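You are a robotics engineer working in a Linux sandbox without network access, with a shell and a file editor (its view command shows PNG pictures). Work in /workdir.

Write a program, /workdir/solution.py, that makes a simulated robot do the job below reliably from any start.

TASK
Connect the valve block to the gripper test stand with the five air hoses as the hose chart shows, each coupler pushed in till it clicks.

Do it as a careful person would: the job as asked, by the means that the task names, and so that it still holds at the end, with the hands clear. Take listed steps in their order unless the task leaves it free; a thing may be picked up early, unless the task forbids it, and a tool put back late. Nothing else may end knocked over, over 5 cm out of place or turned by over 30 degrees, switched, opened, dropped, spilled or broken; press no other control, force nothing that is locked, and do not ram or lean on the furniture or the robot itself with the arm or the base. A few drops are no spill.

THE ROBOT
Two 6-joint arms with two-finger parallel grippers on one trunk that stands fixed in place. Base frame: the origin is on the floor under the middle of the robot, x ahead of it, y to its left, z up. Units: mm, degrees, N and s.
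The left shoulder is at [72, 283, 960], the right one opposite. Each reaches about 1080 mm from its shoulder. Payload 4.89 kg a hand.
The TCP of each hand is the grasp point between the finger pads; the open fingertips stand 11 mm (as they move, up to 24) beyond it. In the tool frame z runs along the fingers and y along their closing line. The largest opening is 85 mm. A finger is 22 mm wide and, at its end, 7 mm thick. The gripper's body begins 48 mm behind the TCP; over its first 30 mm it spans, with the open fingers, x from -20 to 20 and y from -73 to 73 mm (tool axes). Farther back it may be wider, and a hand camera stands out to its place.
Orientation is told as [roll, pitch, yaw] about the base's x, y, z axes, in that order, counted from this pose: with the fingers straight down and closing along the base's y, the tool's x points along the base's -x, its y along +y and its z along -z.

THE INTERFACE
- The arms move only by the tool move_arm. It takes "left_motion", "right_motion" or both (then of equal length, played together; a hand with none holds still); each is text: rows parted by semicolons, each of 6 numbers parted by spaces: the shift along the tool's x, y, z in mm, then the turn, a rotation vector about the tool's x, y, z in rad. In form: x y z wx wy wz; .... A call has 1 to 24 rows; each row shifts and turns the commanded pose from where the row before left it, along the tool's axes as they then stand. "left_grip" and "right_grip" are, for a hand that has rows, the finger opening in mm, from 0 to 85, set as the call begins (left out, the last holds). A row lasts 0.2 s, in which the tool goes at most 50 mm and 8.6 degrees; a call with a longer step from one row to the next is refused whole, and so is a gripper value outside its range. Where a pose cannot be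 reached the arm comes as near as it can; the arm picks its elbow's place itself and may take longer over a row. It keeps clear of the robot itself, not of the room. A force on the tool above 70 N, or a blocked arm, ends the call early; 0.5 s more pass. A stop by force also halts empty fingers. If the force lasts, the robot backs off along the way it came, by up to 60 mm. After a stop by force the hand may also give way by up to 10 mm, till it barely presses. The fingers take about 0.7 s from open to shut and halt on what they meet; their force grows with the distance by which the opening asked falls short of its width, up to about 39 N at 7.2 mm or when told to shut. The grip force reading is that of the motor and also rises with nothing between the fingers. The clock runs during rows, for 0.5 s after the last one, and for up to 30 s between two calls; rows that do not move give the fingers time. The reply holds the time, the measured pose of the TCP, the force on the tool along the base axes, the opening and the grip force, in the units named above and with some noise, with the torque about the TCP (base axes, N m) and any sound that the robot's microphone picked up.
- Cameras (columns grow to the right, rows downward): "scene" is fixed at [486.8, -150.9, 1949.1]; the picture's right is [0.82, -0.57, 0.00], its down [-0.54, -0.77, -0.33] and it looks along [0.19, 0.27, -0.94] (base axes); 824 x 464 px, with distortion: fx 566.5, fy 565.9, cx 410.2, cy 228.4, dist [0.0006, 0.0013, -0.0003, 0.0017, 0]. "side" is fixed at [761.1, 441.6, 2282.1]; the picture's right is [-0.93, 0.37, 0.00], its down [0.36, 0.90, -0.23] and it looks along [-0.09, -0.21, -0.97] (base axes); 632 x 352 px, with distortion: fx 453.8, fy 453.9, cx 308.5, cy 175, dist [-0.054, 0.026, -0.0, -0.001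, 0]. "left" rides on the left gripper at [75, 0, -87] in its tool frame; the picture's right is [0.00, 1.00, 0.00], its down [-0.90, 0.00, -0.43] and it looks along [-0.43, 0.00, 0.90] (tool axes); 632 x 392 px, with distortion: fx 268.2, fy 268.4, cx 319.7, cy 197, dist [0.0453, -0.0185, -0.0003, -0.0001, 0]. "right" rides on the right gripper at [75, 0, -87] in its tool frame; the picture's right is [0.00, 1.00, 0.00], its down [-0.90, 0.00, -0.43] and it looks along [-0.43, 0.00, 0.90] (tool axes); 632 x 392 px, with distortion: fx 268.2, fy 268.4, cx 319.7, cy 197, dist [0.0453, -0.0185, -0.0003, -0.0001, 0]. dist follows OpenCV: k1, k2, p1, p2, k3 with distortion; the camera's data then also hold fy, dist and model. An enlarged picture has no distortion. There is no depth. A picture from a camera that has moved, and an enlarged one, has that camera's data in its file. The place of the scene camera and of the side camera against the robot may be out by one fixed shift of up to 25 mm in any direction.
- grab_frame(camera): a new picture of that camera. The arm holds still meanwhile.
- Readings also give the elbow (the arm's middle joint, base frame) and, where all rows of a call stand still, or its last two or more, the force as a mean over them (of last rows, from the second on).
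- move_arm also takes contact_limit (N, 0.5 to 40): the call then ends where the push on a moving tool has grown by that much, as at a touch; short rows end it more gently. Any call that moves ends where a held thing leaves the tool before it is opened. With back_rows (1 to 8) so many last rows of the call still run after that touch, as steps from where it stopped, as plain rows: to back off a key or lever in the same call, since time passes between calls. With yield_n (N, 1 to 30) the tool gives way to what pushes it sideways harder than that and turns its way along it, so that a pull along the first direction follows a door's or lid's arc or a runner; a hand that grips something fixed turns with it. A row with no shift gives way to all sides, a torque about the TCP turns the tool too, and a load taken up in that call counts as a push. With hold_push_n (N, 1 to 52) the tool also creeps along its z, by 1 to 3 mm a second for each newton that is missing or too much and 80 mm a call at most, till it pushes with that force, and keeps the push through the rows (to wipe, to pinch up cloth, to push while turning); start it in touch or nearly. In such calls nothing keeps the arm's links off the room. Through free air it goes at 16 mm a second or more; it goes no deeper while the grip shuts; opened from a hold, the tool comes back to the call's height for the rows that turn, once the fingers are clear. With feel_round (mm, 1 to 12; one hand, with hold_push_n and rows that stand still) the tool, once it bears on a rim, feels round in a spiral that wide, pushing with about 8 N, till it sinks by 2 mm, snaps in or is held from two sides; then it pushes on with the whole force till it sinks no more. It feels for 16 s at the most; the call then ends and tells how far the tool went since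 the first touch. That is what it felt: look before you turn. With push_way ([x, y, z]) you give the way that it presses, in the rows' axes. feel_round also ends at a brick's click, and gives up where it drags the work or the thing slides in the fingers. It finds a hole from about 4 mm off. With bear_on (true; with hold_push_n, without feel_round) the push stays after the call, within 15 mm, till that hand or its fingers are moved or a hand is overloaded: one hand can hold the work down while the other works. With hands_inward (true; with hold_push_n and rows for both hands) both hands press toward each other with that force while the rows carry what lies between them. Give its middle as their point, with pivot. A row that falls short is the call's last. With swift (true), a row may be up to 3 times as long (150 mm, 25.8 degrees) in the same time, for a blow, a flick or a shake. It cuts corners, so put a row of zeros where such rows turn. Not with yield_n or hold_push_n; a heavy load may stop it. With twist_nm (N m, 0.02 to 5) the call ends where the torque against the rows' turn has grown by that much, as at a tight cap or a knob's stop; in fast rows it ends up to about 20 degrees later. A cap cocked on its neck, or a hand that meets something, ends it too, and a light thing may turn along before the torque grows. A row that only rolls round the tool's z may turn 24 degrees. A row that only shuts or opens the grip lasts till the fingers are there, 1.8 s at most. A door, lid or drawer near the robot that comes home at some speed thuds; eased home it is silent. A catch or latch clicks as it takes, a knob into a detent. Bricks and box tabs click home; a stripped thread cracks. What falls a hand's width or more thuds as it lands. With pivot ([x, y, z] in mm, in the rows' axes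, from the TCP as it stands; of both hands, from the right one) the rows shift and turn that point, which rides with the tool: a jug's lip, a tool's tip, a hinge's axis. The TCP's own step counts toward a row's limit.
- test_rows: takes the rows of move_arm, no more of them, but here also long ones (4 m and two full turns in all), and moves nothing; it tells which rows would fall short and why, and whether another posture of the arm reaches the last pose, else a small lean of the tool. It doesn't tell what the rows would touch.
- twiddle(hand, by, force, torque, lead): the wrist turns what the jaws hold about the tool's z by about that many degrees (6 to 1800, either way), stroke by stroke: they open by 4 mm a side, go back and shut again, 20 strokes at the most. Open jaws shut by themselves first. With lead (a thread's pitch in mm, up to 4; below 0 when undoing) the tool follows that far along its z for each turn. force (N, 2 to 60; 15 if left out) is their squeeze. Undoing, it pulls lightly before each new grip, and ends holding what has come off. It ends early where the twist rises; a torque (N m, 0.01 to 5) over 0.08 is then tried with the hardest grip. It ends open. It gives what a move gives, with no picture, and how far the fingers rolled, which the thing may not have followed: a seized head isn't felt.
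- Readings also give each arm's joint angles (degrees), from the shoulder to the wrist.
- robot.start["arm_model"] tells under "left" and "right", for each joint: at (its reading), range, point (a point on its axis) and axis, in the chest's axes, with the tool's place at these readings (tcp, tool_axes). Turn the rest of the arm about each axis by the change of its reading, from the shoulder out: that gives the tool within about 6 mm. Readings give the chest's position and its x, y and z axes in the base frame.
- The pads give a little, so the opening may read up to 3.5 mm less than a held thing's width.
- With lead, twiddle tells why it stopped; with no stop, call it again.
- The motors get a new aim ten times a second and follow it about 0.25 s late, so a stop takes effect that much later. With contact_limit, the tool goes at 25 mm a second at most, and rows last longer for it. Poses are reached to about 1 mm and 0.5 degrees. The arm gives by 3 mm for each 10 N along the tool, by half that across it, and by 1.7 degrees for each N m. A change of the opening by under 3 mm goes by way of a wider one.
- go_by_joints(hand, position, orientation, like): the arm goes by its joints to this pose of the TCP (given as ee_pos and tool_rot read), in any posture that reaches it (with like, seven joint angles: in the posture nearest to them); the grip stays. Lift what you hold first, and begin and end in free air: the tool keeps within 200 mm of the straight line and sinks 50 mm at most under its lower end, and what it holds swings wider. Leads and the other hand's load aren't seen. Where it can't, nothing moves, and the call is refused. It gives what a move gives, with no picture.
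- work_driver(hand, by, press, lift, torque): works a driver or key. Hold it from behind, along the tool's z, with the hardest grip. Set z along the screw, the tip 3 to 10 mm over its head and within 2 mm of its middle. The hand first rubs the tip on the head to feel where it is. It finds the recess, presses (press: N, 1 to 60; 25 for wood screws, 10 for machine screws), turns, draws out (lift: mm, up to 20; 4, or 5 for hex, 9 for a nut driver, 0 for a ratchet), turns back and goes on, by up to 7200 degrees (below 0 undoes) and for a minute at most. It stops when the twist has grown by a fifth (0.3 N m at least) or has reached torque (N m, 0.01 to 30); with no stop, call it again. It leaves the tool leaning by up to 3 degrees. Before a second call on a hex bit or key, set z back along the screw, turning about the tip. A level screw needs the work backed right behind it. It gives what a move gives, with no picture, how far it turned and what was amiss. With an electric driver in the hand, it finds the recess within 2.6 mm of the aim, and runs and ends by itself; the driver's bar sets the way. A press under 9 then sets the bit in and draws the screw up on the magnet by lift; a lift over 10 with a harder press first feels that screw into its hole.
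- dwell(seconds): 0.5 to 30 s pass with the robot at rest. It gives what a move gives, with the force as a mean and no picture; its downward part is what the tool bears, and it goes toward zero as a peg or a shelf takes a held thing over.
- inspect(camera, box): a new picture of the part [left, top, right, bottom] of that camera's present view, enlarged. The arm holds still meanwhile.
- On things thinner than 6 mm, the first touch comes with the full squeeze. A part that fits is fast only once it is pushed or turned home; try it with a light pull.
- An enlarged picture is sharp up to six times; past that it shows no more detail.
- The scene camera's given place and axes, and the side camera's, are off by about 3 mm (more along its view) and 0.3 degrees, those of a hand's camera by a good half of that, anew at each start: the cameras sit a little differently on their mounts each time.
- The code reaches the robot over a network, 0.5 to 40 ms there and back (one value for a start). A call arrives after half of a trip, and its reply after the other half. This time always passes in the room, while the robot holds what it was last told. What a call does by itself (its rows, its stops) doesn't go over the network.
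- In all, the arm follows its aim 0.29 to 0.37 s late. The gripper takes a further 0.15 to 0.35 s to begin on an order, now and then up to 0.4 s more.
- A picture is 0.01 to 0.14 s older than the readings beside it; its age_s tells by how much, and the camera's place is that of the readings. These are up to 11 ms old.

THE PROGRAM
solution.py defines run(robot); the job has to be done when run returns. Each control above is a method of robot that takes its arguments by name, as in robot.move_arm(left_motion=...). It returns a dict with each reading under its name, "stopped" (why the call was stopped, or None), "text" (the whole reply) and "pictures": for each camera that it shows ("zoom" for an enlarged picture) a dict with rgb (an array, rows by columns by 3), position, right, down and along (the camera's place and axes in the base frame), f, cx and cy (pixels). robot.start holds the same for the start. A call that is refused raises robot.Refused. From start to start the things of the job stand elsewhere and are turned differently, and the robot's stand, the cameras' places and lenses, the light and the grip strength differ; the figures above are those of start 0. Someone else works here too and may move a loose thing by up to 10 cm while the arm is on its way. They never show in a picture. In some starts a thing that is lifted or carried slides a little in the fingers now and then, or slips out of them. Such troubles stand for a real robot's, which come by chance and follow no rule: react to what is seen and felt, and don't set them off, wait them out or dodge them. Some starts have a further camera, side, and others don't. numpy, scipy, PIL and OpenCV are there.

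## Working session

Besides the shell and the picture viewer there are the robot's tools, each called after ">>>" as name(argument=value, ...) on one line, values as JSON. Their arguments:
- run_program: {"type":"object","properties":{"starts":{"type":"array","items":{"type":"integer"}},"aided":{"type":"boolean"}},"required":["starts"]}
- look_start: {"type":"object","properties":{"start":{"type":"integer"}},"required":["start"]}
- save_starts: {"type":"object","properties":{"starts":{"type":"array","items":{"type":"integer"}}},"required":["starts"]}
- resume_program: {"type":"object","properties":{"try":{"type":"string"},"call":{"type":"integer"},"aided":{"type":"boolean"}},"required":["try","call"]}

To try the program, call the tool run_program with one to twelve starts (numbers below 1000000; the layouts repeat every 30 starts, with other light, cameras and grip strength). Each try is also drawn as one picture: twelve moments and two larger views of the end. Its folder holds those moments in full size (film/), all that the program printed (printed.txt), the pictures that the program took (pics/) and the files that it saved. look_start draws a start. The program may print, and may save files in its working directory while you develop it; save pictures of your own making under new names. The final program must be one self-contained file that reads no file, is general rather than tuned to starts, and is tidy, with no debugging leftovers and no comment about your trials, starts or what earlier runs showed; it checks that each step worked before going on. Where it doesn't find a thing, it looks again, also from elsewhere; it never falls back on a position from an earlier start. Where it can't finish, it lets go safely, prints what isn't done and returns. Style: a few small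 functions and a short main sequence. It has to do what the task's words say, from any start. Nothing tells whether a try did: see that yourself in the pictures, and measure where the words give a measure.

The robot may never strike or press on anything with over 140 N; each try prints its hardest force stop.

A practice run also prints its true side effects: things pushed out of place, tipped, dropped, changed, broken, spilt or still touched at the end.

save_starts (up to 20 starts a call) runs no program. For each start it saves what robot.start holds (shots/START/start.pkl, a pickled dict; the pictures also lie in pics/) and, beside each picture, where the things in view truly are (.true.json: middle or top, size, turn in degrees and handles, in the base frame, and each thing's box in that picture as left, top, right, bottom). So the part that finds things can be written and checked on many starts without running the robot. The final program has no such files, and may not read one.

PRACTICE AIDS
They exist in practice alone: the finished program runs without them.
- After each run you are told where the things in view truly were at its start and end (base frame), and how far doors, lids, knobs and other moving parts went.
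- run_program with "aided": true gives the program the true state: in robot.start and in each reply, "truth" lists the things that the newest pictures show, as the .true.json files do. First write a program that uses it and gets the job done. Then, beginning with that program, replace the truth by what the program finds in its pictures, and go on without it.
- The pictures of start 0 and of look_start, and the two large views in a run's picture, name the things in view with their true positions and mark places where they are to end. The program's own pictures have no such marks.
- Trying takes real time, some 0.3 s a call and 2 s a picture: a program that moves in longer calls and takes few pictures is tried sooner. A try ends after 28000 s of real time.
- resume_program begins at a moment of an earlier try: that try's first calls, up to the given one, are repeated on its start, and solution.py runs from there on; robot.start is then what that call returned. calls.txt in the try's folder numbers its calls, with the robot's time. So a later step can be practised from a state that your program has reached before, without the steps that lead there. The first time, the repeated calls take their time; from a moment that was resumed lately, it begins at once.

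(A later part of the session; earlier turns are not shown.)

View /workdir/v/x.png

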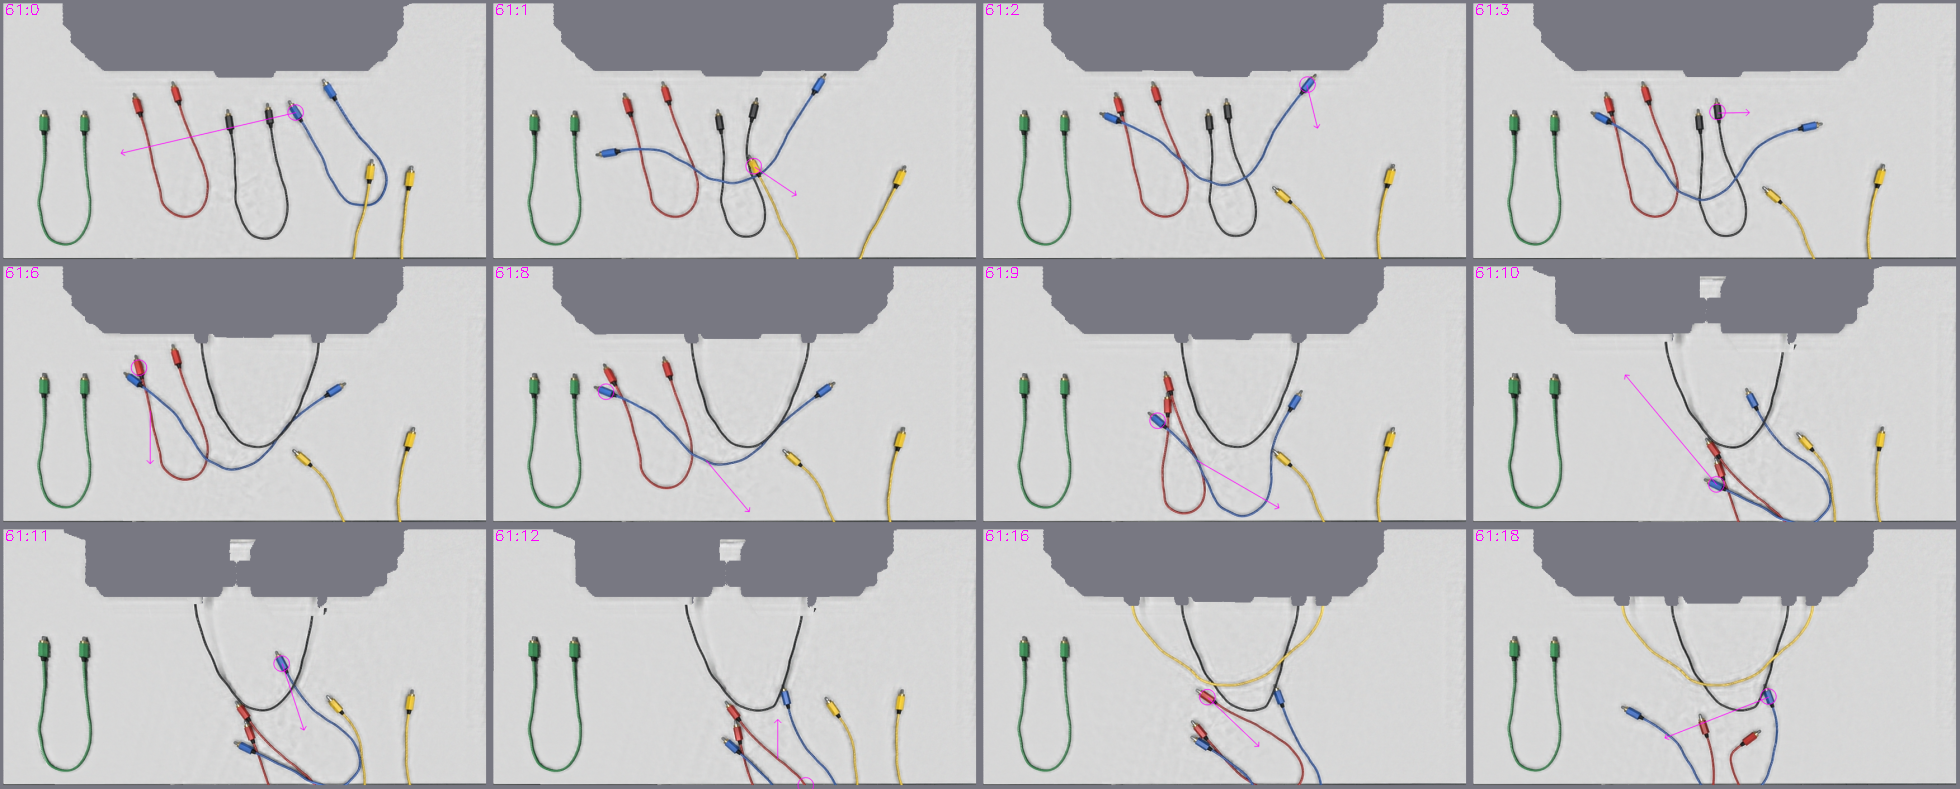

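```bash
cd /workdir; python3 dev/replay.py 5 395 022_start150:0,1 022_start158:0 022_start159:0,1 022_start160:0 022_start164:0,1 022_start170:0 022_start172:0 022_start174:0 022_start175:0 023_start151:0 023_start152:0 023_start153:0 023_start154:0 023_start155:0,1 023_start157:0,1 023_start162:0 023_start163:0 023_start166:0,1 023_start167:0
```

```text
['50:0', '50:1', '58:0', '59:0', '59:1', '60:0', '64:0', '64:1', '70:0', '72:0', '74:0', '75:0', '51:0', '52:0', '53:0', '54:0', '55:0', '55:1', '57:0', '57:1', '62:0', '63:0', '66:0', '66:1', '67:0']
```

View /workdir/v/x.png

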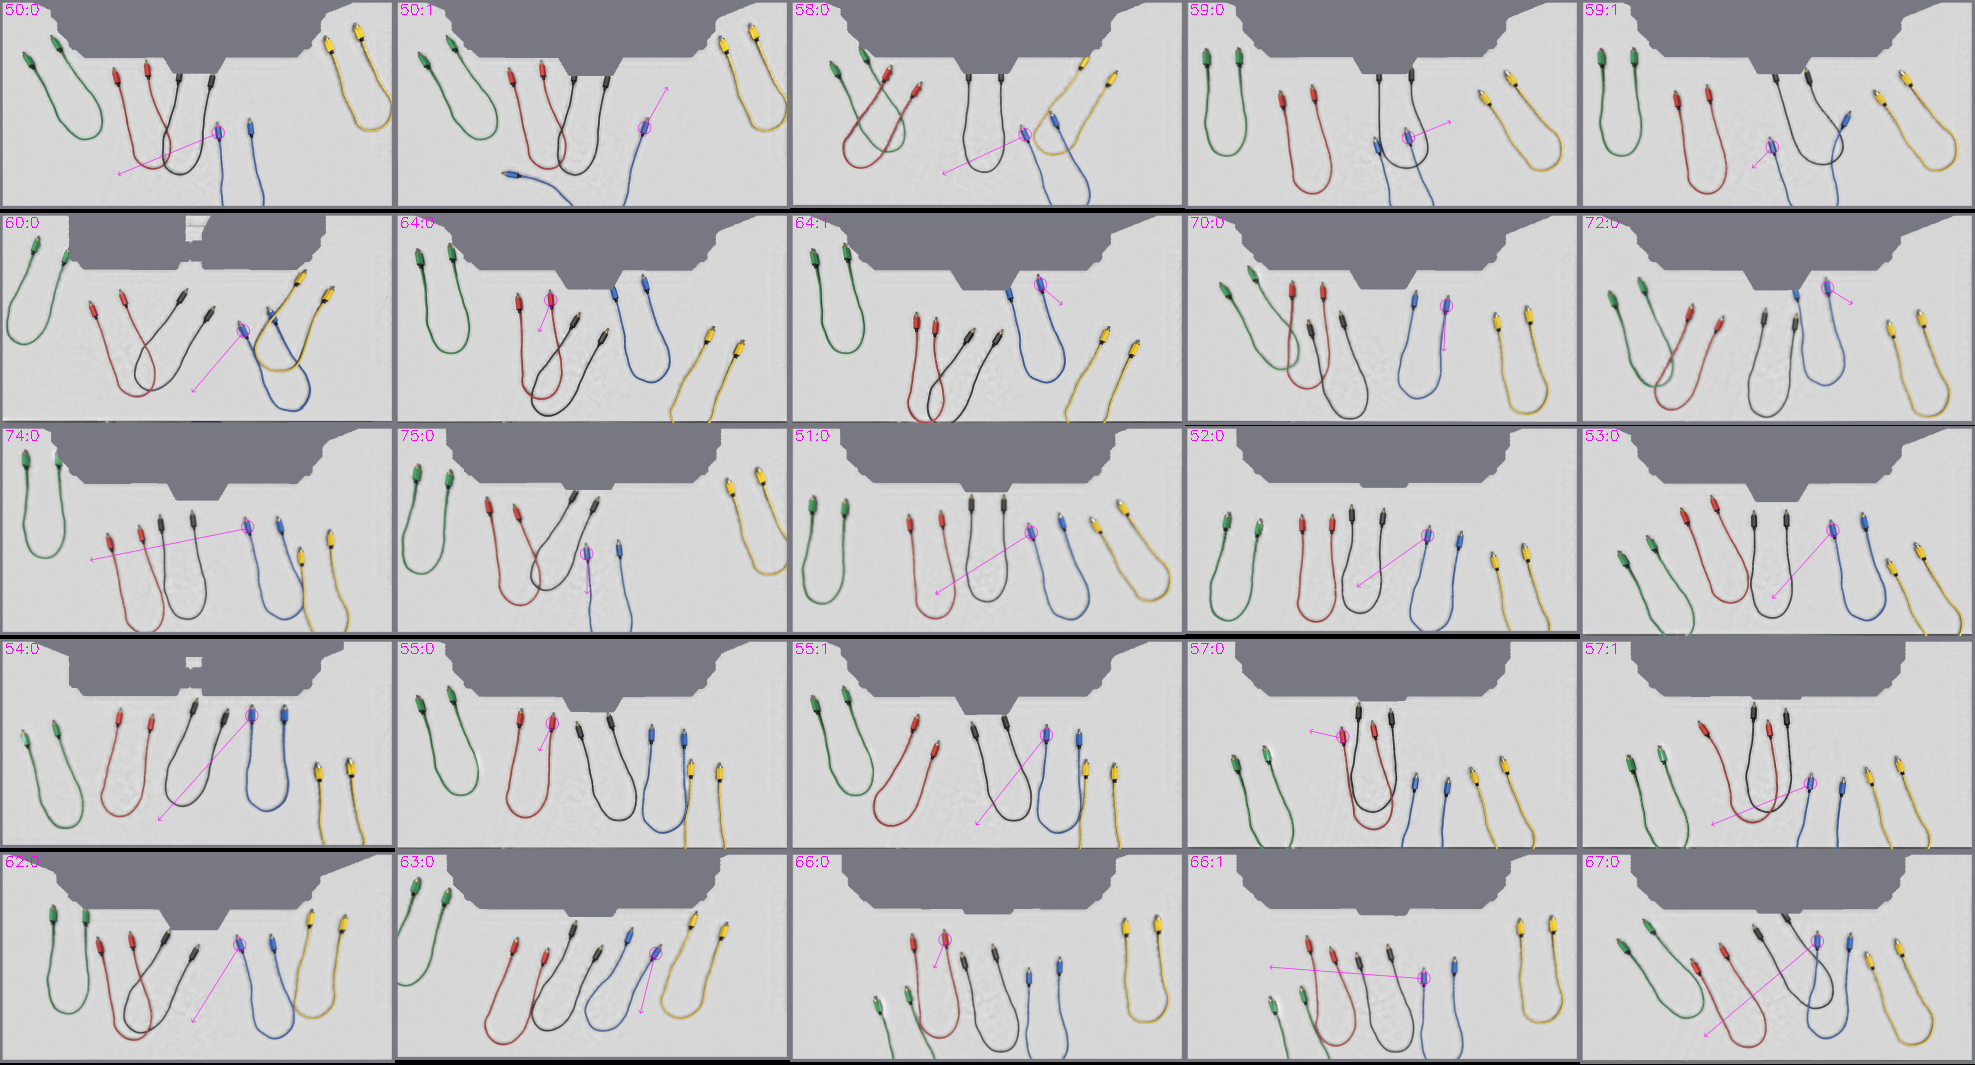

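```bash
cd /workdir; ls; wc -l src/*.py; cat mk.sh build.sh; diff -r src /tmp/src_022 && echo same
```

```text
build.sh
dev
mk.sh
pics
runs
shots
solution.py
src
start0
v
  168 src/10_head.py
  137 src/15_arm.py
   92 src/20_rig.py
  167 src/30_table.py
   86 src/35_chart.py
  387 src/50_plan.py
  312 src/60_work.py
   16 src/80_main.py
 1365 total
#!/bin/bash
# development build: sources + logging + a main
cd /workdir; cat src/[0-8]*.py > dev/sol.py; cat src/[0-8]*.py dev/log.py "$@" > solution.py
#!/bin/bash
cd /workdir; cat src/[0-9]*.py > ${1:-solution.py}
same
```

```bash
cd /workdir; cat src/10_head.py src/15_arm.py src/20_rig.py
```

```text
"""Connects the valve block to the gripper test stand with five air hoses.

Lengths are in mm, angles in degrees, places in the robot's base frame.  All
looking is done with the hand cameras.
"""
import collections
import contextlib
import copy
import itertools
from dataclasses import dataclass, replace

import cv2
import numpy as np
from PIL import Image, ImageDraw, ImageFont
from scipy import ndimage, optimize, spatial
from scipy.spatial.transform import Rotation

AHEAD, LEFT, UP = np.eye(3)
# The hoses' colours, as shares of the brightness of a white surface next to them.
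SHADES = {"red": (0.82, 0.3, 0.29), "yellow": (1.0, 0.86, 0.33), "green": (0.33, 0.65, 0.43),
          "blue": (0.31, 0.47, 0.77), "black": (0.29, 0.29, 0.29)}
COLOURS = tuple(SHADES)
VALVE, STAND = 0, 1
BLOCK_NAMES = {VALVE: "valve block", STAND: "test stand"}
LABELS = {VALVE: ("1", "2", "3", "4", "5"), STAND: ("OPEN", "SHUT", "LIFT", "VAC", "BLOW")}

PORT_PITCH, PORT_HEIGHT = 40.0, 50.0
# A coupler along its axis, counted from the middle of its hexagonal body.
PIN_TIP, COLLAR_FRONT, BODY_HALF, RELIEF_END = 26.0, 16.0, 12.0, -20.0
AXIS_HEIGHT, HOSE_RADIUS, HOSE_LENGTH = 6.0, 2.0, 440.0


class Trouble(Exception):
    """A step did not work out."""


def unit(v):
    return v / np.linalg.norm(v, axis=-1, keepdims=True)


def heading(yaw):
    angle = np.radians(yaw)
    return np.stack([np.cos(angle), np.sin(angle), 0 * angle], -1)


def bearing(v):
    return np.degrees(np.arctan2(v[..., 1], v[..., 0]))


def wrap(angle):
    return (angle + 180.0) % 360.0 - 180.0


def frame(yaw=0.0, pitch=0.0, roll=0.0):
    """Axes of a thing that heads along yaw, is rolled about that way and has its nose up by pitch."""
    angles = np.stack(np.broadcast_arrays(yaw, roll, np.negative(pitch)), -1)
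    return Rotation.from_euler("ZXY", angles, degrees=True).as_matrix()


def tool(yaw=0.0, pitch=0.0, roll=0.0):
    """Tool axes: fingers down, their tips swung by pitch toward the heading."""
    return frame(yaw, pitch, roll) * [-1.0, 1.0, -1.0]


def pose_at(place, offset=(0, 0, 0), yaw=0.0, pitch=0.0, roll=0.0):
    """The pose (x, y, z, yaw, pitch, roll) that brings the tool's point offset to place."""
    return np.r_[place - tool(yaw, pitch, roll) @ offset, yaw, pitch, roll]


def shifted(pose, by):
    return pose + np.r_[by, 0, 0, 0]


def track(poses, pace=45.0, turn=8.0):
    """The way through poses in even steps of at most pace and turn."""
    steps = [poses[0]]
    for a, b in zip(poses, poses[1:]):
        count = max(np.linalg.norm((b - a)[:3]) / pace, np.abs(b - a)[3:].sum() / turn)
        steps.extend(np.linspace(a, b, int(count) + 2)[1:])
    return np.array(steps)


@dataclass
class Box:
    """An upright box: bounds low and high in a frame at origin that is turned by yaw."""
    origin: np.ndarray
    yaw: float
    low: tuple
    high: tuple

    def corners(self):
        return self.origin + np.array(list(itertools.product(*zip(self.low, self.high)))) @ frame(self.yaw).T

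    def distance(self, points):
        local = (points - self.origin) @ frame(self.yaw)
        out = np.maximum(np.array(self.low) - local, local - np.array(self.high))
        return np.linalg.norm(np.maximum(out, 0), axis=-1) + np.minimum(out.max(-1), 0)


class View:
    """A white-balanced picture with the geometry of its camera."""

    def __init__(self, picture):
        rgb = picture["rgb"].astype(np.float32)
        grey = rgb.mean(2)
        bright = rgb[(grey >= np.median(grey)) & (rgb.max(2) < 254)]
        cast = np.median(bright / (bright.mean(1, keepdims=True) + 1), axis=0) if len(bright) else np.ones(3)
        self.rgb = (rgb / cast).astype(np.float32)
        self.position = np.array(picture["position"], float)
        self.axes = np.array([picture["right"], picture["down"], picture["along"]], float)
        self.focal = np.array([picture["f"], picture.get("fy", picture["f"])])
        self.centre = np.array([picture["cx"], picture["cy"]])
        self.dist = np.array(picture.get("dist", np.zeros(5)), float)
        self.hidden = np.zeros(grey.shape, np.uint8)

    def remounted(self, error):
        """This view with the camera shifted and turned by error, both in its own axes."""
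        view = copy.copy(self)
        view.position = self.position + error[:3] @ self.axes
        view.axes = Rotation.from_rotvec(error[3:], degrees=True).as_matrix() @ self.axes
        return view

    def project(self, points):
        local = (np.asarray(points, float) - self.position) @ self.axes.T
        x, y = (local[..., i] / np.maximum(local[..., 2], 1.0) for i in (0, 1))
        k1, k2, p1, p2, k3 = self.dist
        r2 = np.minimum(x * x + y * y, 3.0)
        gain = 1 + r2 * (k1 + r2 * (k2 + r2 * k3))
        u = x * gain + 2 * p1 * x * y + p2 * (r2 + 2 * x * x)
        v = y * gain + 2 * p2 * x * y + p1 * (r2 + 2 * y * y)
        return np.stack([u, v], -1) * self.focal + self.centre

    def rays(self, pixels):
        flat = (np.asarray(pixels, float).reshape(-1, 1, 2) - self.centre) / self.focal
        flat = cv2.undistortPoints(flat, np.eye(3), self.dist).reshape(-1, 2)
        return unit(np.c_[flat, np.ones(len(flat))] @ self.axes)

    def hide(self, corners, margin=2):
        """Marks the pixels that a convex thing covers."""
        hull = cv2.convexHull(np.clip(self.project(corners), -5000, 5000).round().astype(np.int32))
        cv2.fillConvexPoly(self.hidden, hull, 1)
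        cv2.polylines(self.hidden, [hull], True, 1, 2 * margin)

    def sample(self, points, image=None, outside=0):
        """The picture's (or image's) values at a two-dimensional array of places."""
        uv = self.project(points).astype(np.float32)
        return cv2.remap(self.rgb if image is None else image, uv[..., 0], uv[..., 1],
                         cv2.INTER_LINEAR, borderValue=outside)

    def sees(self, points):
        return self.sample(points, 255 * self.hidden, 255) == 0


def grid(origin, row_way, rows, column_way, columns):
    """Places origin + row * row_way + column * column_way."""
    return origin + np.multiply.outer(rows, row_way)[:, None] + np.multiply.outer(columns, column_way)[None]


def peaks(score, size, floor):
    """Row and column of the local maxima above floor, the highest first."""
    found = np.argwhere((score == ndimage.maximum_filter(score, size)) & (score > floor))
    return found[np.argsort(-score[tuple(found.T)])]


def brassiness(rgb):
    return np.minimum(0.85 * rgb[..., 0], rgb[..., 1]) - rgb[..., 2]


# ---------------------------------------------------------------- the arms

FINGERTIP, PAD_HALF = 24.0, 11.0
CAMERA, CAMERA_WAY = np.array([75.0, 0, -87]), np.array([-0.43, 0, 0.9])
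WRIST_BACK, WRIST_LINK, WRIST_SIDE, UPPER_ARM, FOREARM = 242.0, 100.0, 134.0, 425.0, 392.0
# Balls (x, y, z, radius) in tool axes that cover the nearly shut gripper, its camera and the flange.
HAND = np.array([(x, side * y, z, r) for side in (-1, 1) for y, z, r, half in
                 [(16, 20, 4, 7), (20, 12, 7, 4), (20, 0, 7, 4), (22, -14, 10, 8), (34, -30, 12, 8),
                  (45, -46, 12, 8), (54, -62, 12, 8), (40, -80, 16, 6)] for x in (-half, half)]
                + [(0, 0, z, 42) for z in (-115, -150, -195, -WRIST_BACK)] + [(75, 0, -92, 28), (-40, 0, -115, 25)])


class Arm:
    """One arm: its moves, its readings and the room that it takes up."""

    def __init__(self, robot, name):
        self.robot, self.name, self.side = robot, name, 1 if name == "left" else -1
        self.base = np.add(robot.start["chest position"], robot.start["arm_model"][name]["point"][0])
        self.home = np.r_[self.base + (290, -100, 320), 0, 0, 0]
        self.pose, self.mount, self.heard = self.home, np.zeros(6), set()
        self.read(robot.start)
        self.aim = self.pose

    def read(self, reply):
        turn = Rotation.from_euler("xyz", reply[f"{self.name}_tool_rot"], degrees=True)
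        yaw, roll, dip = turn.as_euler("ZXY", degrees=True)
        self.pose = np.r_[reply[f"{self.name}_ee_pos"], self.pose[3] + wrap(yaw - self.pose[3]), -dip, roll]
        self.width, self.force = reply[f"{self.name}_gripper_width"], np.array(reply[f"{self.name}_ft_force"])
        self.heard |= {sound for sound in ("snap", "pop") if sound in reply["text"].partition("heard:")[2]}

    def place_of(self, offset):
        return self.pose[:3] + np.asarray(offset) @ tool(*self.pose[3:]).T

    def call(self, control, **arguments):
        try:
            return getattr(self.robot, control)(**arguments)
        except self.robot.Refused as reason:
            raise Trouble(f"the robot refused: {reason}") from reason

    def play(self, rows, grip=None, **options):
        """One call; tells whether it was cut short."""
        if grip is not None:
            options[f"{self.name}_grip"] = grip
        options[f"{self.name}_motion"] = ";".join(" ".join(f"{v:.5f}" for v in row) for row in rows)
        reply = self.call("move_arm", **options)
        self.read(reply)
        cut_short = bool(reply["stopped"]) or "now the measured one" in reply["text"]
        if cut_short:
            self.aim = self.pose
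        return cut_short

    def move(self, *poses, pace=45.0, rest=1, **options):
        """Moves through poses; tells whether it was stopped on the way.

        The next move starts from the measured place but from the turn that was asked for,
        because correcting the wrist's small errors only makes new ones.
        """
        steps = track([self.aim, *poses], pace)
        axes = tool(*steps[:, 3:].T)
        shifts = np.einsum("nij,ni->nj", axes[:-1], np.diff(steps[:, :3], axis=0))
        turns = Rotation.from_matrix(axes[:-1].transpose(0, 2, 1) @ axes[1:]).as_rotvec()
        rows = np.r_[np.c_[shifts, turns], np.zeros((rest, 6))]
        if any(self.play(part, **options) for part in np.array_split(rows, (len(rows) + 23) // 24)):
            return True
        turned_as_asked = np.abs(self.pose - steps[-1])[3:].max() < 1
        self.aim = np.r_[self.pose[:3], (steps[-1] if turned_as_asked else self.pose)[3:]]
        return False

    def go(self, *poses, **options):
        """A move through free air that has to arrive."""
        if self.move(*poses, **options) or np.linalg.norm((self.pose - poses[-1])[:3]) > 25:
            raise Trouble(f"the {self.name} hand did not arrive")

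    def bring(self, offset, place, tolerance):
        """Shifts the hand through free air till its point offset is at place."""
        for _ in range(4):
            miss = place - self.place_of(offset)
            if np.abs(miss).max() > tolerance:
                self.go(shifted(self.aim, miss), pace=20)

    def grip(self, opening):
        self.play(np.zeros((1, 6)), grip=opening)

    def look(self, box=None):
        """A picture from this hand, or an enlarged part of it, with the fingers marked as hidden."""
        if box is None:
            view = View(self.call("grab_frame", camera=self.name)["pictures"][self.name])
        else:
            view = View(self.call("inspect", camera=self.name, box=list(box))["pictures"]["zoom"])
        view = view.remounted(self.mount)
        gap, tip = self.width / 2 - 2, np.interp(self.width, (0, 40, 85), (25, 23, 12))
        pad, links = [(12, gap + 12, tip), (12, gap + 20, tip - 38)], [(18, gap + 28, tip - 36), (22, 76, -52)]
        for side, part in itertools.product((-1, 1), (pad, links)):
            view.hide(self.place_of([(x, side * y, z) for half, outer, z in part
                                     for x in (-half, half) for y in (gap, outer)]))
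        return view

    def clearance(self, poses, boxes):
        """For each pose the least gap between the arm and the boxes, or the limits of its reach."""
        axes = tool(*poses[:, 3:].T)
        wrist = poses[:, :3] - WRIST_BACK * axes[..., 2]
        out = wrist - self.base
        swing = bearing(out) + self.side * np.degrees(np.arcsin(WRIST_SIDE / np.hypot(*out[:, :2].T).clip(140)))
        outward = self.side * heading(swing + 90)
        inner = wrist - WRIST_LINK * self.side * unit(np.cross(axes[..., 2], outward))
        outer = inner + WRIST_SIDE * outward
        span = np.linalg.norm(outer - self.base, axis=1, keepdims=True)
        line = (outer - self.base) / span
        along = (span ** 2 + UPPER_ARM ** 2 - FOREARM ** 2) / (2 * span)
        rise = np.sqrt(np.maximum(UPPER_ARM ** 2 - along ** 2, 0))
        elbow = self.base + along * line + rise * self.side * np.cross(line, outward)
        links = [(inner + wrist) / 2, inner, (inner + outer) / 2, outer + 22 * outward,
                 *np.linspace(outer, elbow, 8)]
        balls = np.concatenate([poses[:, None, :3] + HAND[:, :3] @ axes.transpose(0, 2, 1), np.stack(links, 1)], 1)
        radii = np.r_[HAND[:, 3], [44] * len(links)]
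        spare = np.minimum(UPPER_ARM + FOREARM - 10 - span[:, 0], 2 * (172 - np.abs(poses[:, 3] - swing)))
        return np.min([(box.distance(balls) - radii).min(1) for box in boxes] + [spare.clip(-5)], axis=0)

    def least_gap(self, poses, boxes):
        return self.clearance(track(poses, pace=15), boxes).min()

    def nearest(self, pose, boxes):
        """The pose, drawn back toward the robot as far as it takes to be free and well within reach."""
        poses = np.array([shifted(pose, back * np.array([-1, 0, -0.3])) for back in range(0, 150, 5)])
        return poses[np.minimum(self.clearance(poses, boxes), 10).argmax()]

    def travel(self, goal, boxes, **options):
        """Goes to goal by the first free way through the air: straight, or drawn back on the way."""
        back = [np.r_[self.home[0] + 100, pose[1], self.home[2] - 70, pose[3:]] for pose in (self.aim, goal)]
        ways = [[goal], [back[0], goal], [back[1], goal], [*back, goal], [self.home, goal]]
        enough = min(self.clearance(np.array([self.aim, goal]), boxes).min() - 2, 15)
        gaps = [min(self.least_gap([self.aim, *way], boxes), enough) for way in ways]
        if max(gaps) < min(enough, 0) - 3:
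            raise Trouble(f"the {self.name} hand has no free way")
        self.go(*ways[np.argmax(gaps)], **options)


# ---------------------------------------------------------------- the two blocks

MOUNT_PLAY = np.array([10.0, 10.0, 13.0, 0.8, 0.8, 0.8])


@dataclass
class Block:
    """A row of five ports: the middle one's place, and the heading into the ports."""
    middle: np.ndarray
    yaw: float

    @property
    def left(self):
        return heading(self.yaw + 90)

    def port(self, index):
        """Ports count from 0 at the left."""
        return self.middle + np.multiply.outer((2 - np.asarray(index)) * PORT_PITCH, self.left)

    def boxes(self):
        """The body, what is mounted on top of it, and its feet."""
        return [Box(self.middle, self.yaw, (0, -104, -PORT_HEIGHT), (78, 104, 34)),
                Box(self.middle, self.yaw, (6, -95, 34), (75, 95, 64)),
                Box(self.middle, self.yaw, (18, -130, -PORT_HEIGHT), (52, 130, 8 - PORT_HEIGHT))]


def fit_block(block, sightings):
    """The block whose ports best match sightings: (view, port index, pixel)."""
    def misses(q):
        trial = Block(q[:3], q[3])
        return np.concatenate([view.project(trial.port(i)) - pixel for view, i, pixel in sightings])

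    fit = optimize.least_squares(misses, [*block.middle, block.yaw], loss="soft_l1", f_scale=0.5)
    return Block(fit.x[:3], fit.x[3])


def fit_mount(blocks, sightings):
    """A hand camera's mounting error and the blocks, fitted together to each block's sightings."""
    def unpack(q):
        return q[:6], [Block(part[:3], part[3]) for part in q[6:].reshape(-1, 4)]

    def misses(q):
        error, trial = unpack(q)
        return np.concatenate([error / MOUNT_PLAY] + [view.remounted(error).project(block.port(i)) - pixel
                                                      for block, seen in zip(trial, sightings)
                                                      for view, i, pixel in seen])

    start = np.r_[np.zeros(6), np.ravel([[*block.middle, block.yaw] for block in blocks])]
    return unpack(optimize.least_squares(misses, start, loss="soft_l1", f_scale=0.5).x)


def find_rows(view, size):
    """Level rows of five evenly spaced brass spots of about that size in pixels."""
    brass = np.maximum(brassiness(view.rgb), 0) / np.median(view.rgb)
    blob = cv2.GaussianBlur(brass, (0, 0), size / 2) - cv2.GaussianBlur(brass, (0, 0), size)
    spots = peaks(blob, 2 * size - 1, 0.008)[:60, ::-1].astype(float)
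    rays = view.rays(spots)
    below = -rays[:, 2] > 0.1
    spots, level = spots[below], rays[below] / -rays[below, 2:]
    for a, b in itertools.permutations(level, 2):
        yaw, drop = bearing(a - b) - 90, 4 * PORT_PITCH / np.linalg.norm(a - b)
        if abs(yaw) < 25 and 80 < drop < 400:
            block = Block(view.position + drop * (a + b) / 2, yaw)
            gaps = np.linalg.norm(view.project(block.port(range(5)))[:, None] - spots, axis=2)
            if gaps.min(1).max() < size / 2:
                yield fit_block(block, [(view, i, spots[j]) for i, j in enumerate(gaps.argmin(1))])


def find_blocks(view):
    """The valve block and the stand: two rows of brass rings side by side, or None."""
    rows = [row for size in (6, 9, 13) for row in find_rows(view, size) if len(sight_rings(view, row)) > 3]
    pairs = [(a, b) for a, b in itertools.permutations(rows, 2)
             if abs(a.middle[2] - b.middle[2]) < 15 and 200 < a.middle[1] - b.middle[1] < 400]
    return min(pairs, key=lambda pair: abs(pair[0].middle[2] - pair[1].middle[2]), default=None)


def sight_rings(view, block, step=0.25, reach=8.0):
    """Sightings of the block's free ports, each found by matching a ring on the face."""
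    span = np.arange(-12, 12.01, step)
    ring = cv2.GaussianBlur((abs(np.hypot(*np.meshgrid(span, span)) - 5.9) < 2.8).astype(np.float32), (0, 0), 2)
    wide, sightings = np.arange(-12 - reach, 12.01 + reach, step), []
    for i in range(5):
        places = grid(block.port(i), UP, wide, block.left, wide)
        match = cv2.matchTemplate(brassiness(view.sample(places)), ring, cv2.TM_CCOEFF_NORMED)
        top = np.maximum(match - match.max() + 0.03, 0)
        up, left = np.array(ndimage.center_of_mass(top)) * step - reach
        place = block.port(i) + up * UP + left * block.left
        if match.max() > 0.6 and view.sees(grid(place, UP, span[::8], block.left, span[::8])).all():
            sightings.append((view, i, view.project(place)))
    return sightings
```

```bash
cd /workdir; cat src/30_table.py src/35_chart.py
```

```text
# ---------------------------------------------------------------- the table and what lies on it

LAMP_BOX, LAMP_HANDLE, WALL_GAP, HEADROOM = (200.0, 268.0), (60.0, 315.0), 90.0, 560.0
DISC = cv2.getStructuringElement(cv2.MORPH_ELLIPSE, (23, 23))


@dataclass
class Bench:
    """The table's height, the limits of its free top, and the fixed things round it."""
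    height: float
    front: float
    back: float
    right: float
    left: float
    boxes: list

    def margin(self, places):
        """How far places lie inside the limits."""
        x, y = places[..., 0], places[..., 1]
        return np.minimum(np.minimum(x - self.front, self.back - x), np.minimum(y - self.right, self.left - y))


def first_drop(profile, least=0.18):
    """The index at which a profile of log brightness first drops sharply, else its length."""
    drop = profile[:-8] - profile[8:]
    found = np.flatnonzero((drop > least) & (drop == ndimage.maximum_filter(drop, 7)))
    return found[0] + 4 if len(found) else len(profile)


def find_bench(view, valve, stand):
    """Follows the bright table top outward from the blocks, to its edges and to the lamp box."""
    foot = (valve.middle + stand.middle) / 2 - PORT_HEIGHT * UP
    places = grid(foot, -AHEAD, np.arange(450.0), LEFT, np.arange(-600.0, 601))
    plain = cv2.morphologyEx(view.sample(places)[..., 2], cv2.MORPH_CLOSE, np.ones((19, 19)))
    light = np.log(cv2.GaussianBlur(plain, (0, 0), 1.5) + 5)
    across = np.median(light[20:220], axis=0)
    left, right = first_drop(across[850:]) + 250, first_drop(across[350::-1]) + 250
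    depth = first_drop(np.median(light[200:, 450:750], axis=1)) + 200
    boxes = [Box(foot, 0, (-depth, -right - LAMP_BOX[0], 0), (150, -right, LAMP_BOX[1])),
             Box(foot, 0, (-depth, -right - LAMP_BOX[0], 0), (150, -right - LAMP_HANDLE[0], LAMP_HANDLE[1])),
             Box(foot, 0, (-1000, left + WALL_GAP, 0), (1000, 2000, 2000)),
             Box(foot, 0, (135, -2000, 0), (1000, 2000, 2000)),
             Box(foot, 0, (-70, -2000, HEADROOM), (1000, -115, 2000))]
    return Bench(foot[2], foot[0] - depth, foot[0] + 120, foot[1] - right, foot[1] + left, boxes)


def relative_shades(rgb, seen):
    """The colours as shares of those of the bare table round about; white where nothing is seen."""
    dimmest = cv2.GaussianBlur(rgb.min(2), (0, 0), 1) * seen
    bare = seen & (dimmest > 0.85 * cv2.morphologyEx(dimmest, cv2.MORPH_CLOSE, DISC))
    weight = bare.astype(np.float32)
    table = cv2.GaussianBlur(rgb * weight[..., None], (0, 0), 6) + 1e-4 * np.median(rgb[seen], axis=0)
    shades = rgb * (cv2.GaussianBlur(weight, (0, 0), 6) + 1e-4)[..., None] / table
    return np.where(seen[..., None], np.minimum(shades, 1.15), 1).astype(np.float32)


def name_colours(shades):
    """For each shade the index of the hose colour that it is most like."""
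    def tint(rgb):
        return rgb - rgb.mean(-1, keepdims=True)

    match = tint(shades) @ unit(tint(np.array(list(SHADES.values()))[:-1])).T
    return np.where(match.max(-1) > 0.02 + 0.11 * shades.mean(-1), match.argmax(-1), COLOURS.index("black"))


class Map:
    """What lies at a height over the table, between the corners low and high, from above at a pixel a mm."""

    def __init__(self, views, bench, low, high, height=AXIS_HEIGHT):
        self.origin = np.array([low[0], low[1], bench.height + height])
        self.places = grid(self.origin, AHEAD, np.arange(high[0] - low[0]), LEFT, np.arange(high[1] - low[1]))
        self.shades = np.ones(self.places.shape, np.float32)
        self.seen = np.zeros(self.places.shape[:2], bool)
        for view in views:
            seen = view.sees(self.places) & (bench.margin(self.places) > 6)
            if seen.any():
                fresh = seen & ~self.seen
                self.shades[fresh] = relative_shades(view.sample(self.places), seen)[fresh]
                self.seen |= seen
        smooth = cv2.GaussianBlur(self.shades, (0, 0), 0.7)
        names = name_colours(smooth)
        palest = np.where(names == COLOURS.index("black"), 0.72, 0.82)
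        cover = np.clip((palest - smooth.min(2)) / 0.25, 0, 1).astype(np.float32)
        self.layers = {colour: cover * (names == i) for i, colour in enumerate(COLOURS)}

    def at(self, image, places):
        """The image's values at a two-dimensional array of places."""
        index = (places - self.origin).astype(np.float32)
        return cv2.remap(image, index[..., 1], index[..., 0], cv2.INTER_LINEAR, borderMode=cv2.BORDER_REPLICATE)

    def patch(self, image, place, yaw, along, across):
        """The image round place, its rows running along the heading yaw."""
        return self.at(image, grid(place, heading(yaw), along, heading(yaw + 90), across))

    def fit_coupler(self, colour, place, yaws, reach, front=32):
        """The likeness, middle and heading of the coupler that, up to front, best matches within reach of place."""
        along, across = np.arange(-32.0 - reach, front + 1 + reach), np.arange(-11.0 - reach, 12 + reach)
        model, fits = coupler_picture(colour)[:33 + front], []
        for yaw in yaws:
            match = cv2.matchTemplate(self.patch(self.shades, place, yaw, along, across), model, cv2.TM_CCOEFF_NORMED)
            ahead, aside = np.array(np.unravel_index(match.argmax(), match.shape)) - reach
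            fits.append((match.max(), place + ahead * heading(yaw) + aside * heading(yaw + 90), yaw))
        return max(fits, key=lambda fit: fit[0])

    def couplers(self, colour):
        """Middle and heading of the couplers of a colour, the surest first."""
        bulk, fits = cv2.GaussianBlur(self.layers[colour], (0, 0), 4), []
        for row, column in peaks(bulk, 15, 0.55)[:8]:
            _, place, yaw = self.fit_coupler(colour, self.places[row, column], range(-180, 180, 10), 9)
            fits.append(self.fit_coupler(colour, place, yaw + np.arange(-8, 9), 2))
        found, solid = [], self.layers[colour] * (1 - self.shades.min(2))
        for likeness, place, yaw in sorted(fits, key=lambda fit: -fit[0]):
            body = self.patch(solid, place, yaw, np.arange(-9.0, 10), np.arange(-4.0, 5))
            if likeness > 0.6 and body.mean() > 0.45 and all(np.linalg.norm(place - p) > 12 for p, _ in found):
                found.append((place, wrap(yaw)))
        return found

    def fit_hose(self, colour, place, yaw, reach=10):
        """How well a straight piece of hose fits near place, and its middle and heading."""
        fits, dark = [], self.layers[colour] * (1 - self.shades.min(2))
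        for turn in range(-24, 25, 3):
            strip = self.patch(dark, place, yaw + turn, np.arange(-14.0, 15), np.arange(-reach - 1.0, reach + 2))
            profile = np.convolve(strip.mean(0), np.ones(3) / 3, "valid")
            fits.append((profile.max(), place + (profile.argmax() - reach) * heading(yaw + turn + 90), yaw + turn))
        return max(fits, key=lambda fit: fit[0])

    def finger_room(self, colour, place, yaw, on_hose):
        """How far to both sides of a hose or a coupler's middle at place nothing else lies; zero if it is crossed."""
        along, across = np.mgrid[-20:23, -30:31]
        layers = {name: self.patch(layer, place, yaw, along[:, 0], across[0]) for name, layer in self.layers.items()}
        others = sum(layer * ((name != colour) | (np.abs(across) > 11)) for name, layer in layers.items()) > 0.7
        if not on_hose and others[(np.abs(along) < 10) & (np.abs(across) < 5)].sum() > 12:
            return 0.0
        own_shape = np.abs(across) <= (3 if on_hose else np.where(np.abs(along) <= COLLAR_FRONT + 2, 8, 6))
        gaps = (np.abs(across) + 1.5 * np.maximum(np.abs(along) - PAD_HALF - 3, 0))[others & ~own_shape]
        return np.sort(gaps)[7] if len(gaps) > 7 else 30.0

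    def room(self, ignored=None):
        """For each pixel the distance to the nearest thing, but for those of an ignored colour."""
        things = sum(layer for colour, layer in self.layers.items() if colour != ignored) > 0.7
        things = cv2.morphologyEx(things.astype(np.uint8), cv2.MORPH_OPEN, np.ones((2, 2)))
        return ndimage.distance_transform_edt(self.seen & (things == 0)).astype(np.float32)

    def trace(self, colour, place, yaw, step=5.0):
        """Places along the hose that leaves place at the heading yaw, as far as it can be followed."""
        layer, points, lost = cv2.GaussianBlur(self.layers[colour], (0, 0), 1.2), [place], 0
        turns = np.arange(-30.0, 31, 3)
        while lost < 6 and len(points) * step < HOSE_LENGTH:
            rays = points[-1] + np.multiply.outer(np.arange(2.0, 16, 2), heading(yaw + turns))
            support = self.at(layer, rays).mean(0) - 1e-3 * np.abs(turns)
            lost = lost + 1 if support.max() < 0.1 else 0
            yaw += 0 if lost else turns[support.argmax()]
            points.append(points[-1] + step * heading(yaw))
        return np.array(points[:len(points) - lost])


def coupler_picture(colour):
    """How a coupler looks from above, its pin toward the last row."""
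    picture = np.ones((65, 23, 3), np.float32)
    along, across = np.mgrid[-32:33, -11:12]
    for first, last, half, shade in [(-32, RELIEF_END, HOSE_RADIUS, SHADES[colour]), (RELIEF_END, 0, 3.5, 0.2),
                                     (0, PIN_TIP - 1, 2.5, 0.55), (0, COLLAR_FRONT, 5, (0.7, 0.6, 0.38)),
                                     (-BODY_HALF, BODY_HALF, 6.5, SHADES[colour])]:
        picture[(along >= first) & (along <= last) & (np.abs(across) <= half)] = shade
    return cv2.GaussianBlur(picture, (0, 0), 1.2)


# ---------------------------------------------------------------- reading the chart and the labels

CHART_BEHIND, CHART_LEAN = 105.0, 17.0


def glyphs(ink):
    """The lettering in a picture of ink, cut out and brought to a standard size and contrast."""
    marks = ink > 0.5 * np.percentile(ink, 98)
    left, top, width, height = cv2.boundingRect(marks.astype(np.uint8))
    small = cv2.resize(ink[top:top + height + 1, left:left + width + 1], (48, 16), interpolation=cv2.INTER_AREA)
    small = cv2.GaussianBlur(small, (0, 0), 0.8)
    return unit((small - small.mean()).ravel() + 1e-6)


def lettered(text):
    page = Image.new("L", (320, 100))
    ImageDraw.Draw(page).text((10, 10), text, 255, ImageFont.load_default(64), stroke_width=2)
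    return glyphs(np.asarray(page, np.float32))


def likeness_to(texts, patch):
    """How much the lettering in a patch of picture is like each of the texts."""
    grey = cv2.GaussianBlur(patch.mean(2), (0, 0), 0.8)
    return np.array([lettered(text) for text in texts]) @ glyphs(np.abs(grey - np.median(grey[[0, -1]])))


def best_order(likeness):
    """For each of five signs the index of the text that it bears, each text used once."""
    signs, texts = optimize.linear_sum_assignment(likeness, maximize=True)
    log('   signs', texts, '\n', np.array2string(np.asarray(likeness), precision=2))  #DBG
    if np.asarray(likeness)[signs, texts].mean() < 0.4:
        raise Trouble("the lettering cannot be read")
    return texts


def read_labels(views, block, texts):
    """For each port the index of the text above it."""
    rows, half = [], min(19.5, 9.0 * len(texts[0]))
    for port in block.port(range(5)):
        places = grid(port, UP, np.arange(32.0, 13.5, -0.3), block.left, np.arange(half, -half, -0.3))
        best = sorted(views, key=lambda view: -view.sees(places).mean())[:2]
        rows.append(np.mean([likeness_to(texts, view.sample(places)) for view in best], axis=0))
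    return best_order(rows)


def chart_plane(blocks):
    """Places a mm apart on a plane that leans back behind the blocks as a chart on an easel does."""
    foot = (blocks[VALVE].middle + blocks[STAND].middle) / 2 + CHART_BEHIND * AHEAD
    return grid(foot, frame(pitch=-CHART_LEAN)[:, 2], np.arange(330.0, 20, -1), LEFT, np.arange(300.0, -300, -1))


def find_bars(view, places):
    """Left, top, width and height of the chart's five colour bars in places, from the top down."""
    rgb = view.sample(places)
    paper = cv2.morphologyEx(rgb.min(2), cv2.MORPH_CLOSE, np.ones((27, 3)))
    ink = cv2.morphologyEx(np.uint8((rgb.min(2) < 0.7 * paper) & view.sees(places)), cv2.MORPH_CLOSE, np.ones((1, 7)))
    stats = cv2.connectedComponentsWithStats(ink, connectivity=4)[2][1:]
    bars = [(left, top, width, height) for left, top, width, height, area in stats
            if 100 < width < 200 and 10 < height < 26 and area > 0.6 * width * height]
    for bar in bars:
        stack = [other for other in bars if abs(other[0] - bar[0]) < 12 and abs(other[2] - bar[2]) < 20]
        if len(stack) == 5:
            return sorted(stack, key=lambda other: other[1])
    raise Trouble("the hose chart was not found")


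def read_chart(view, places):
    """For each hose colour the index of its valve's number and of its word on the stand."""
    numbers, words, shades = [], [], []
    for left, top, width, height in find_bars(view, places):
        middle, half = places[top + height // 2, left + width // 2], width / 2
        up, rows = unit(places[0, 0] - places[1, 0]), np.arange(12.5, -12.6, -0.3)
        number, word = (grid(middle, up, rows, -LEFT, np.arange(first, last, 0.3))
                        for first, last in ((-half - 50, -half - 8), (half + 6, half + 68)))
        if not (view.sees(number).all() and view.sees(word).all()):
            raise Trouble("the hose chart is partly hidden")
        numbers.append(likeness_to(LABELS[VALVE], view.sample(number)))
        words.append(likeness_to(LABELS[STAND], view.sample(word)))
        bar = view.sample(places[top + 4:top + height - 4, left + 8:left + 28])
        shades.append(np.median(bar, axis=(0, 1)) / np.percentile(view.sample(number), 70, axis=(0, 1)))
    colours = [COLOURS[i] for i in name_colours(np.array(shades))]
    if len(set(colours)) < 5:
        raise Trouble("the chart's colours cannot be told apart")
    return dict(zip(colours, zip(best_order(numbers), best_order(words))))
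```

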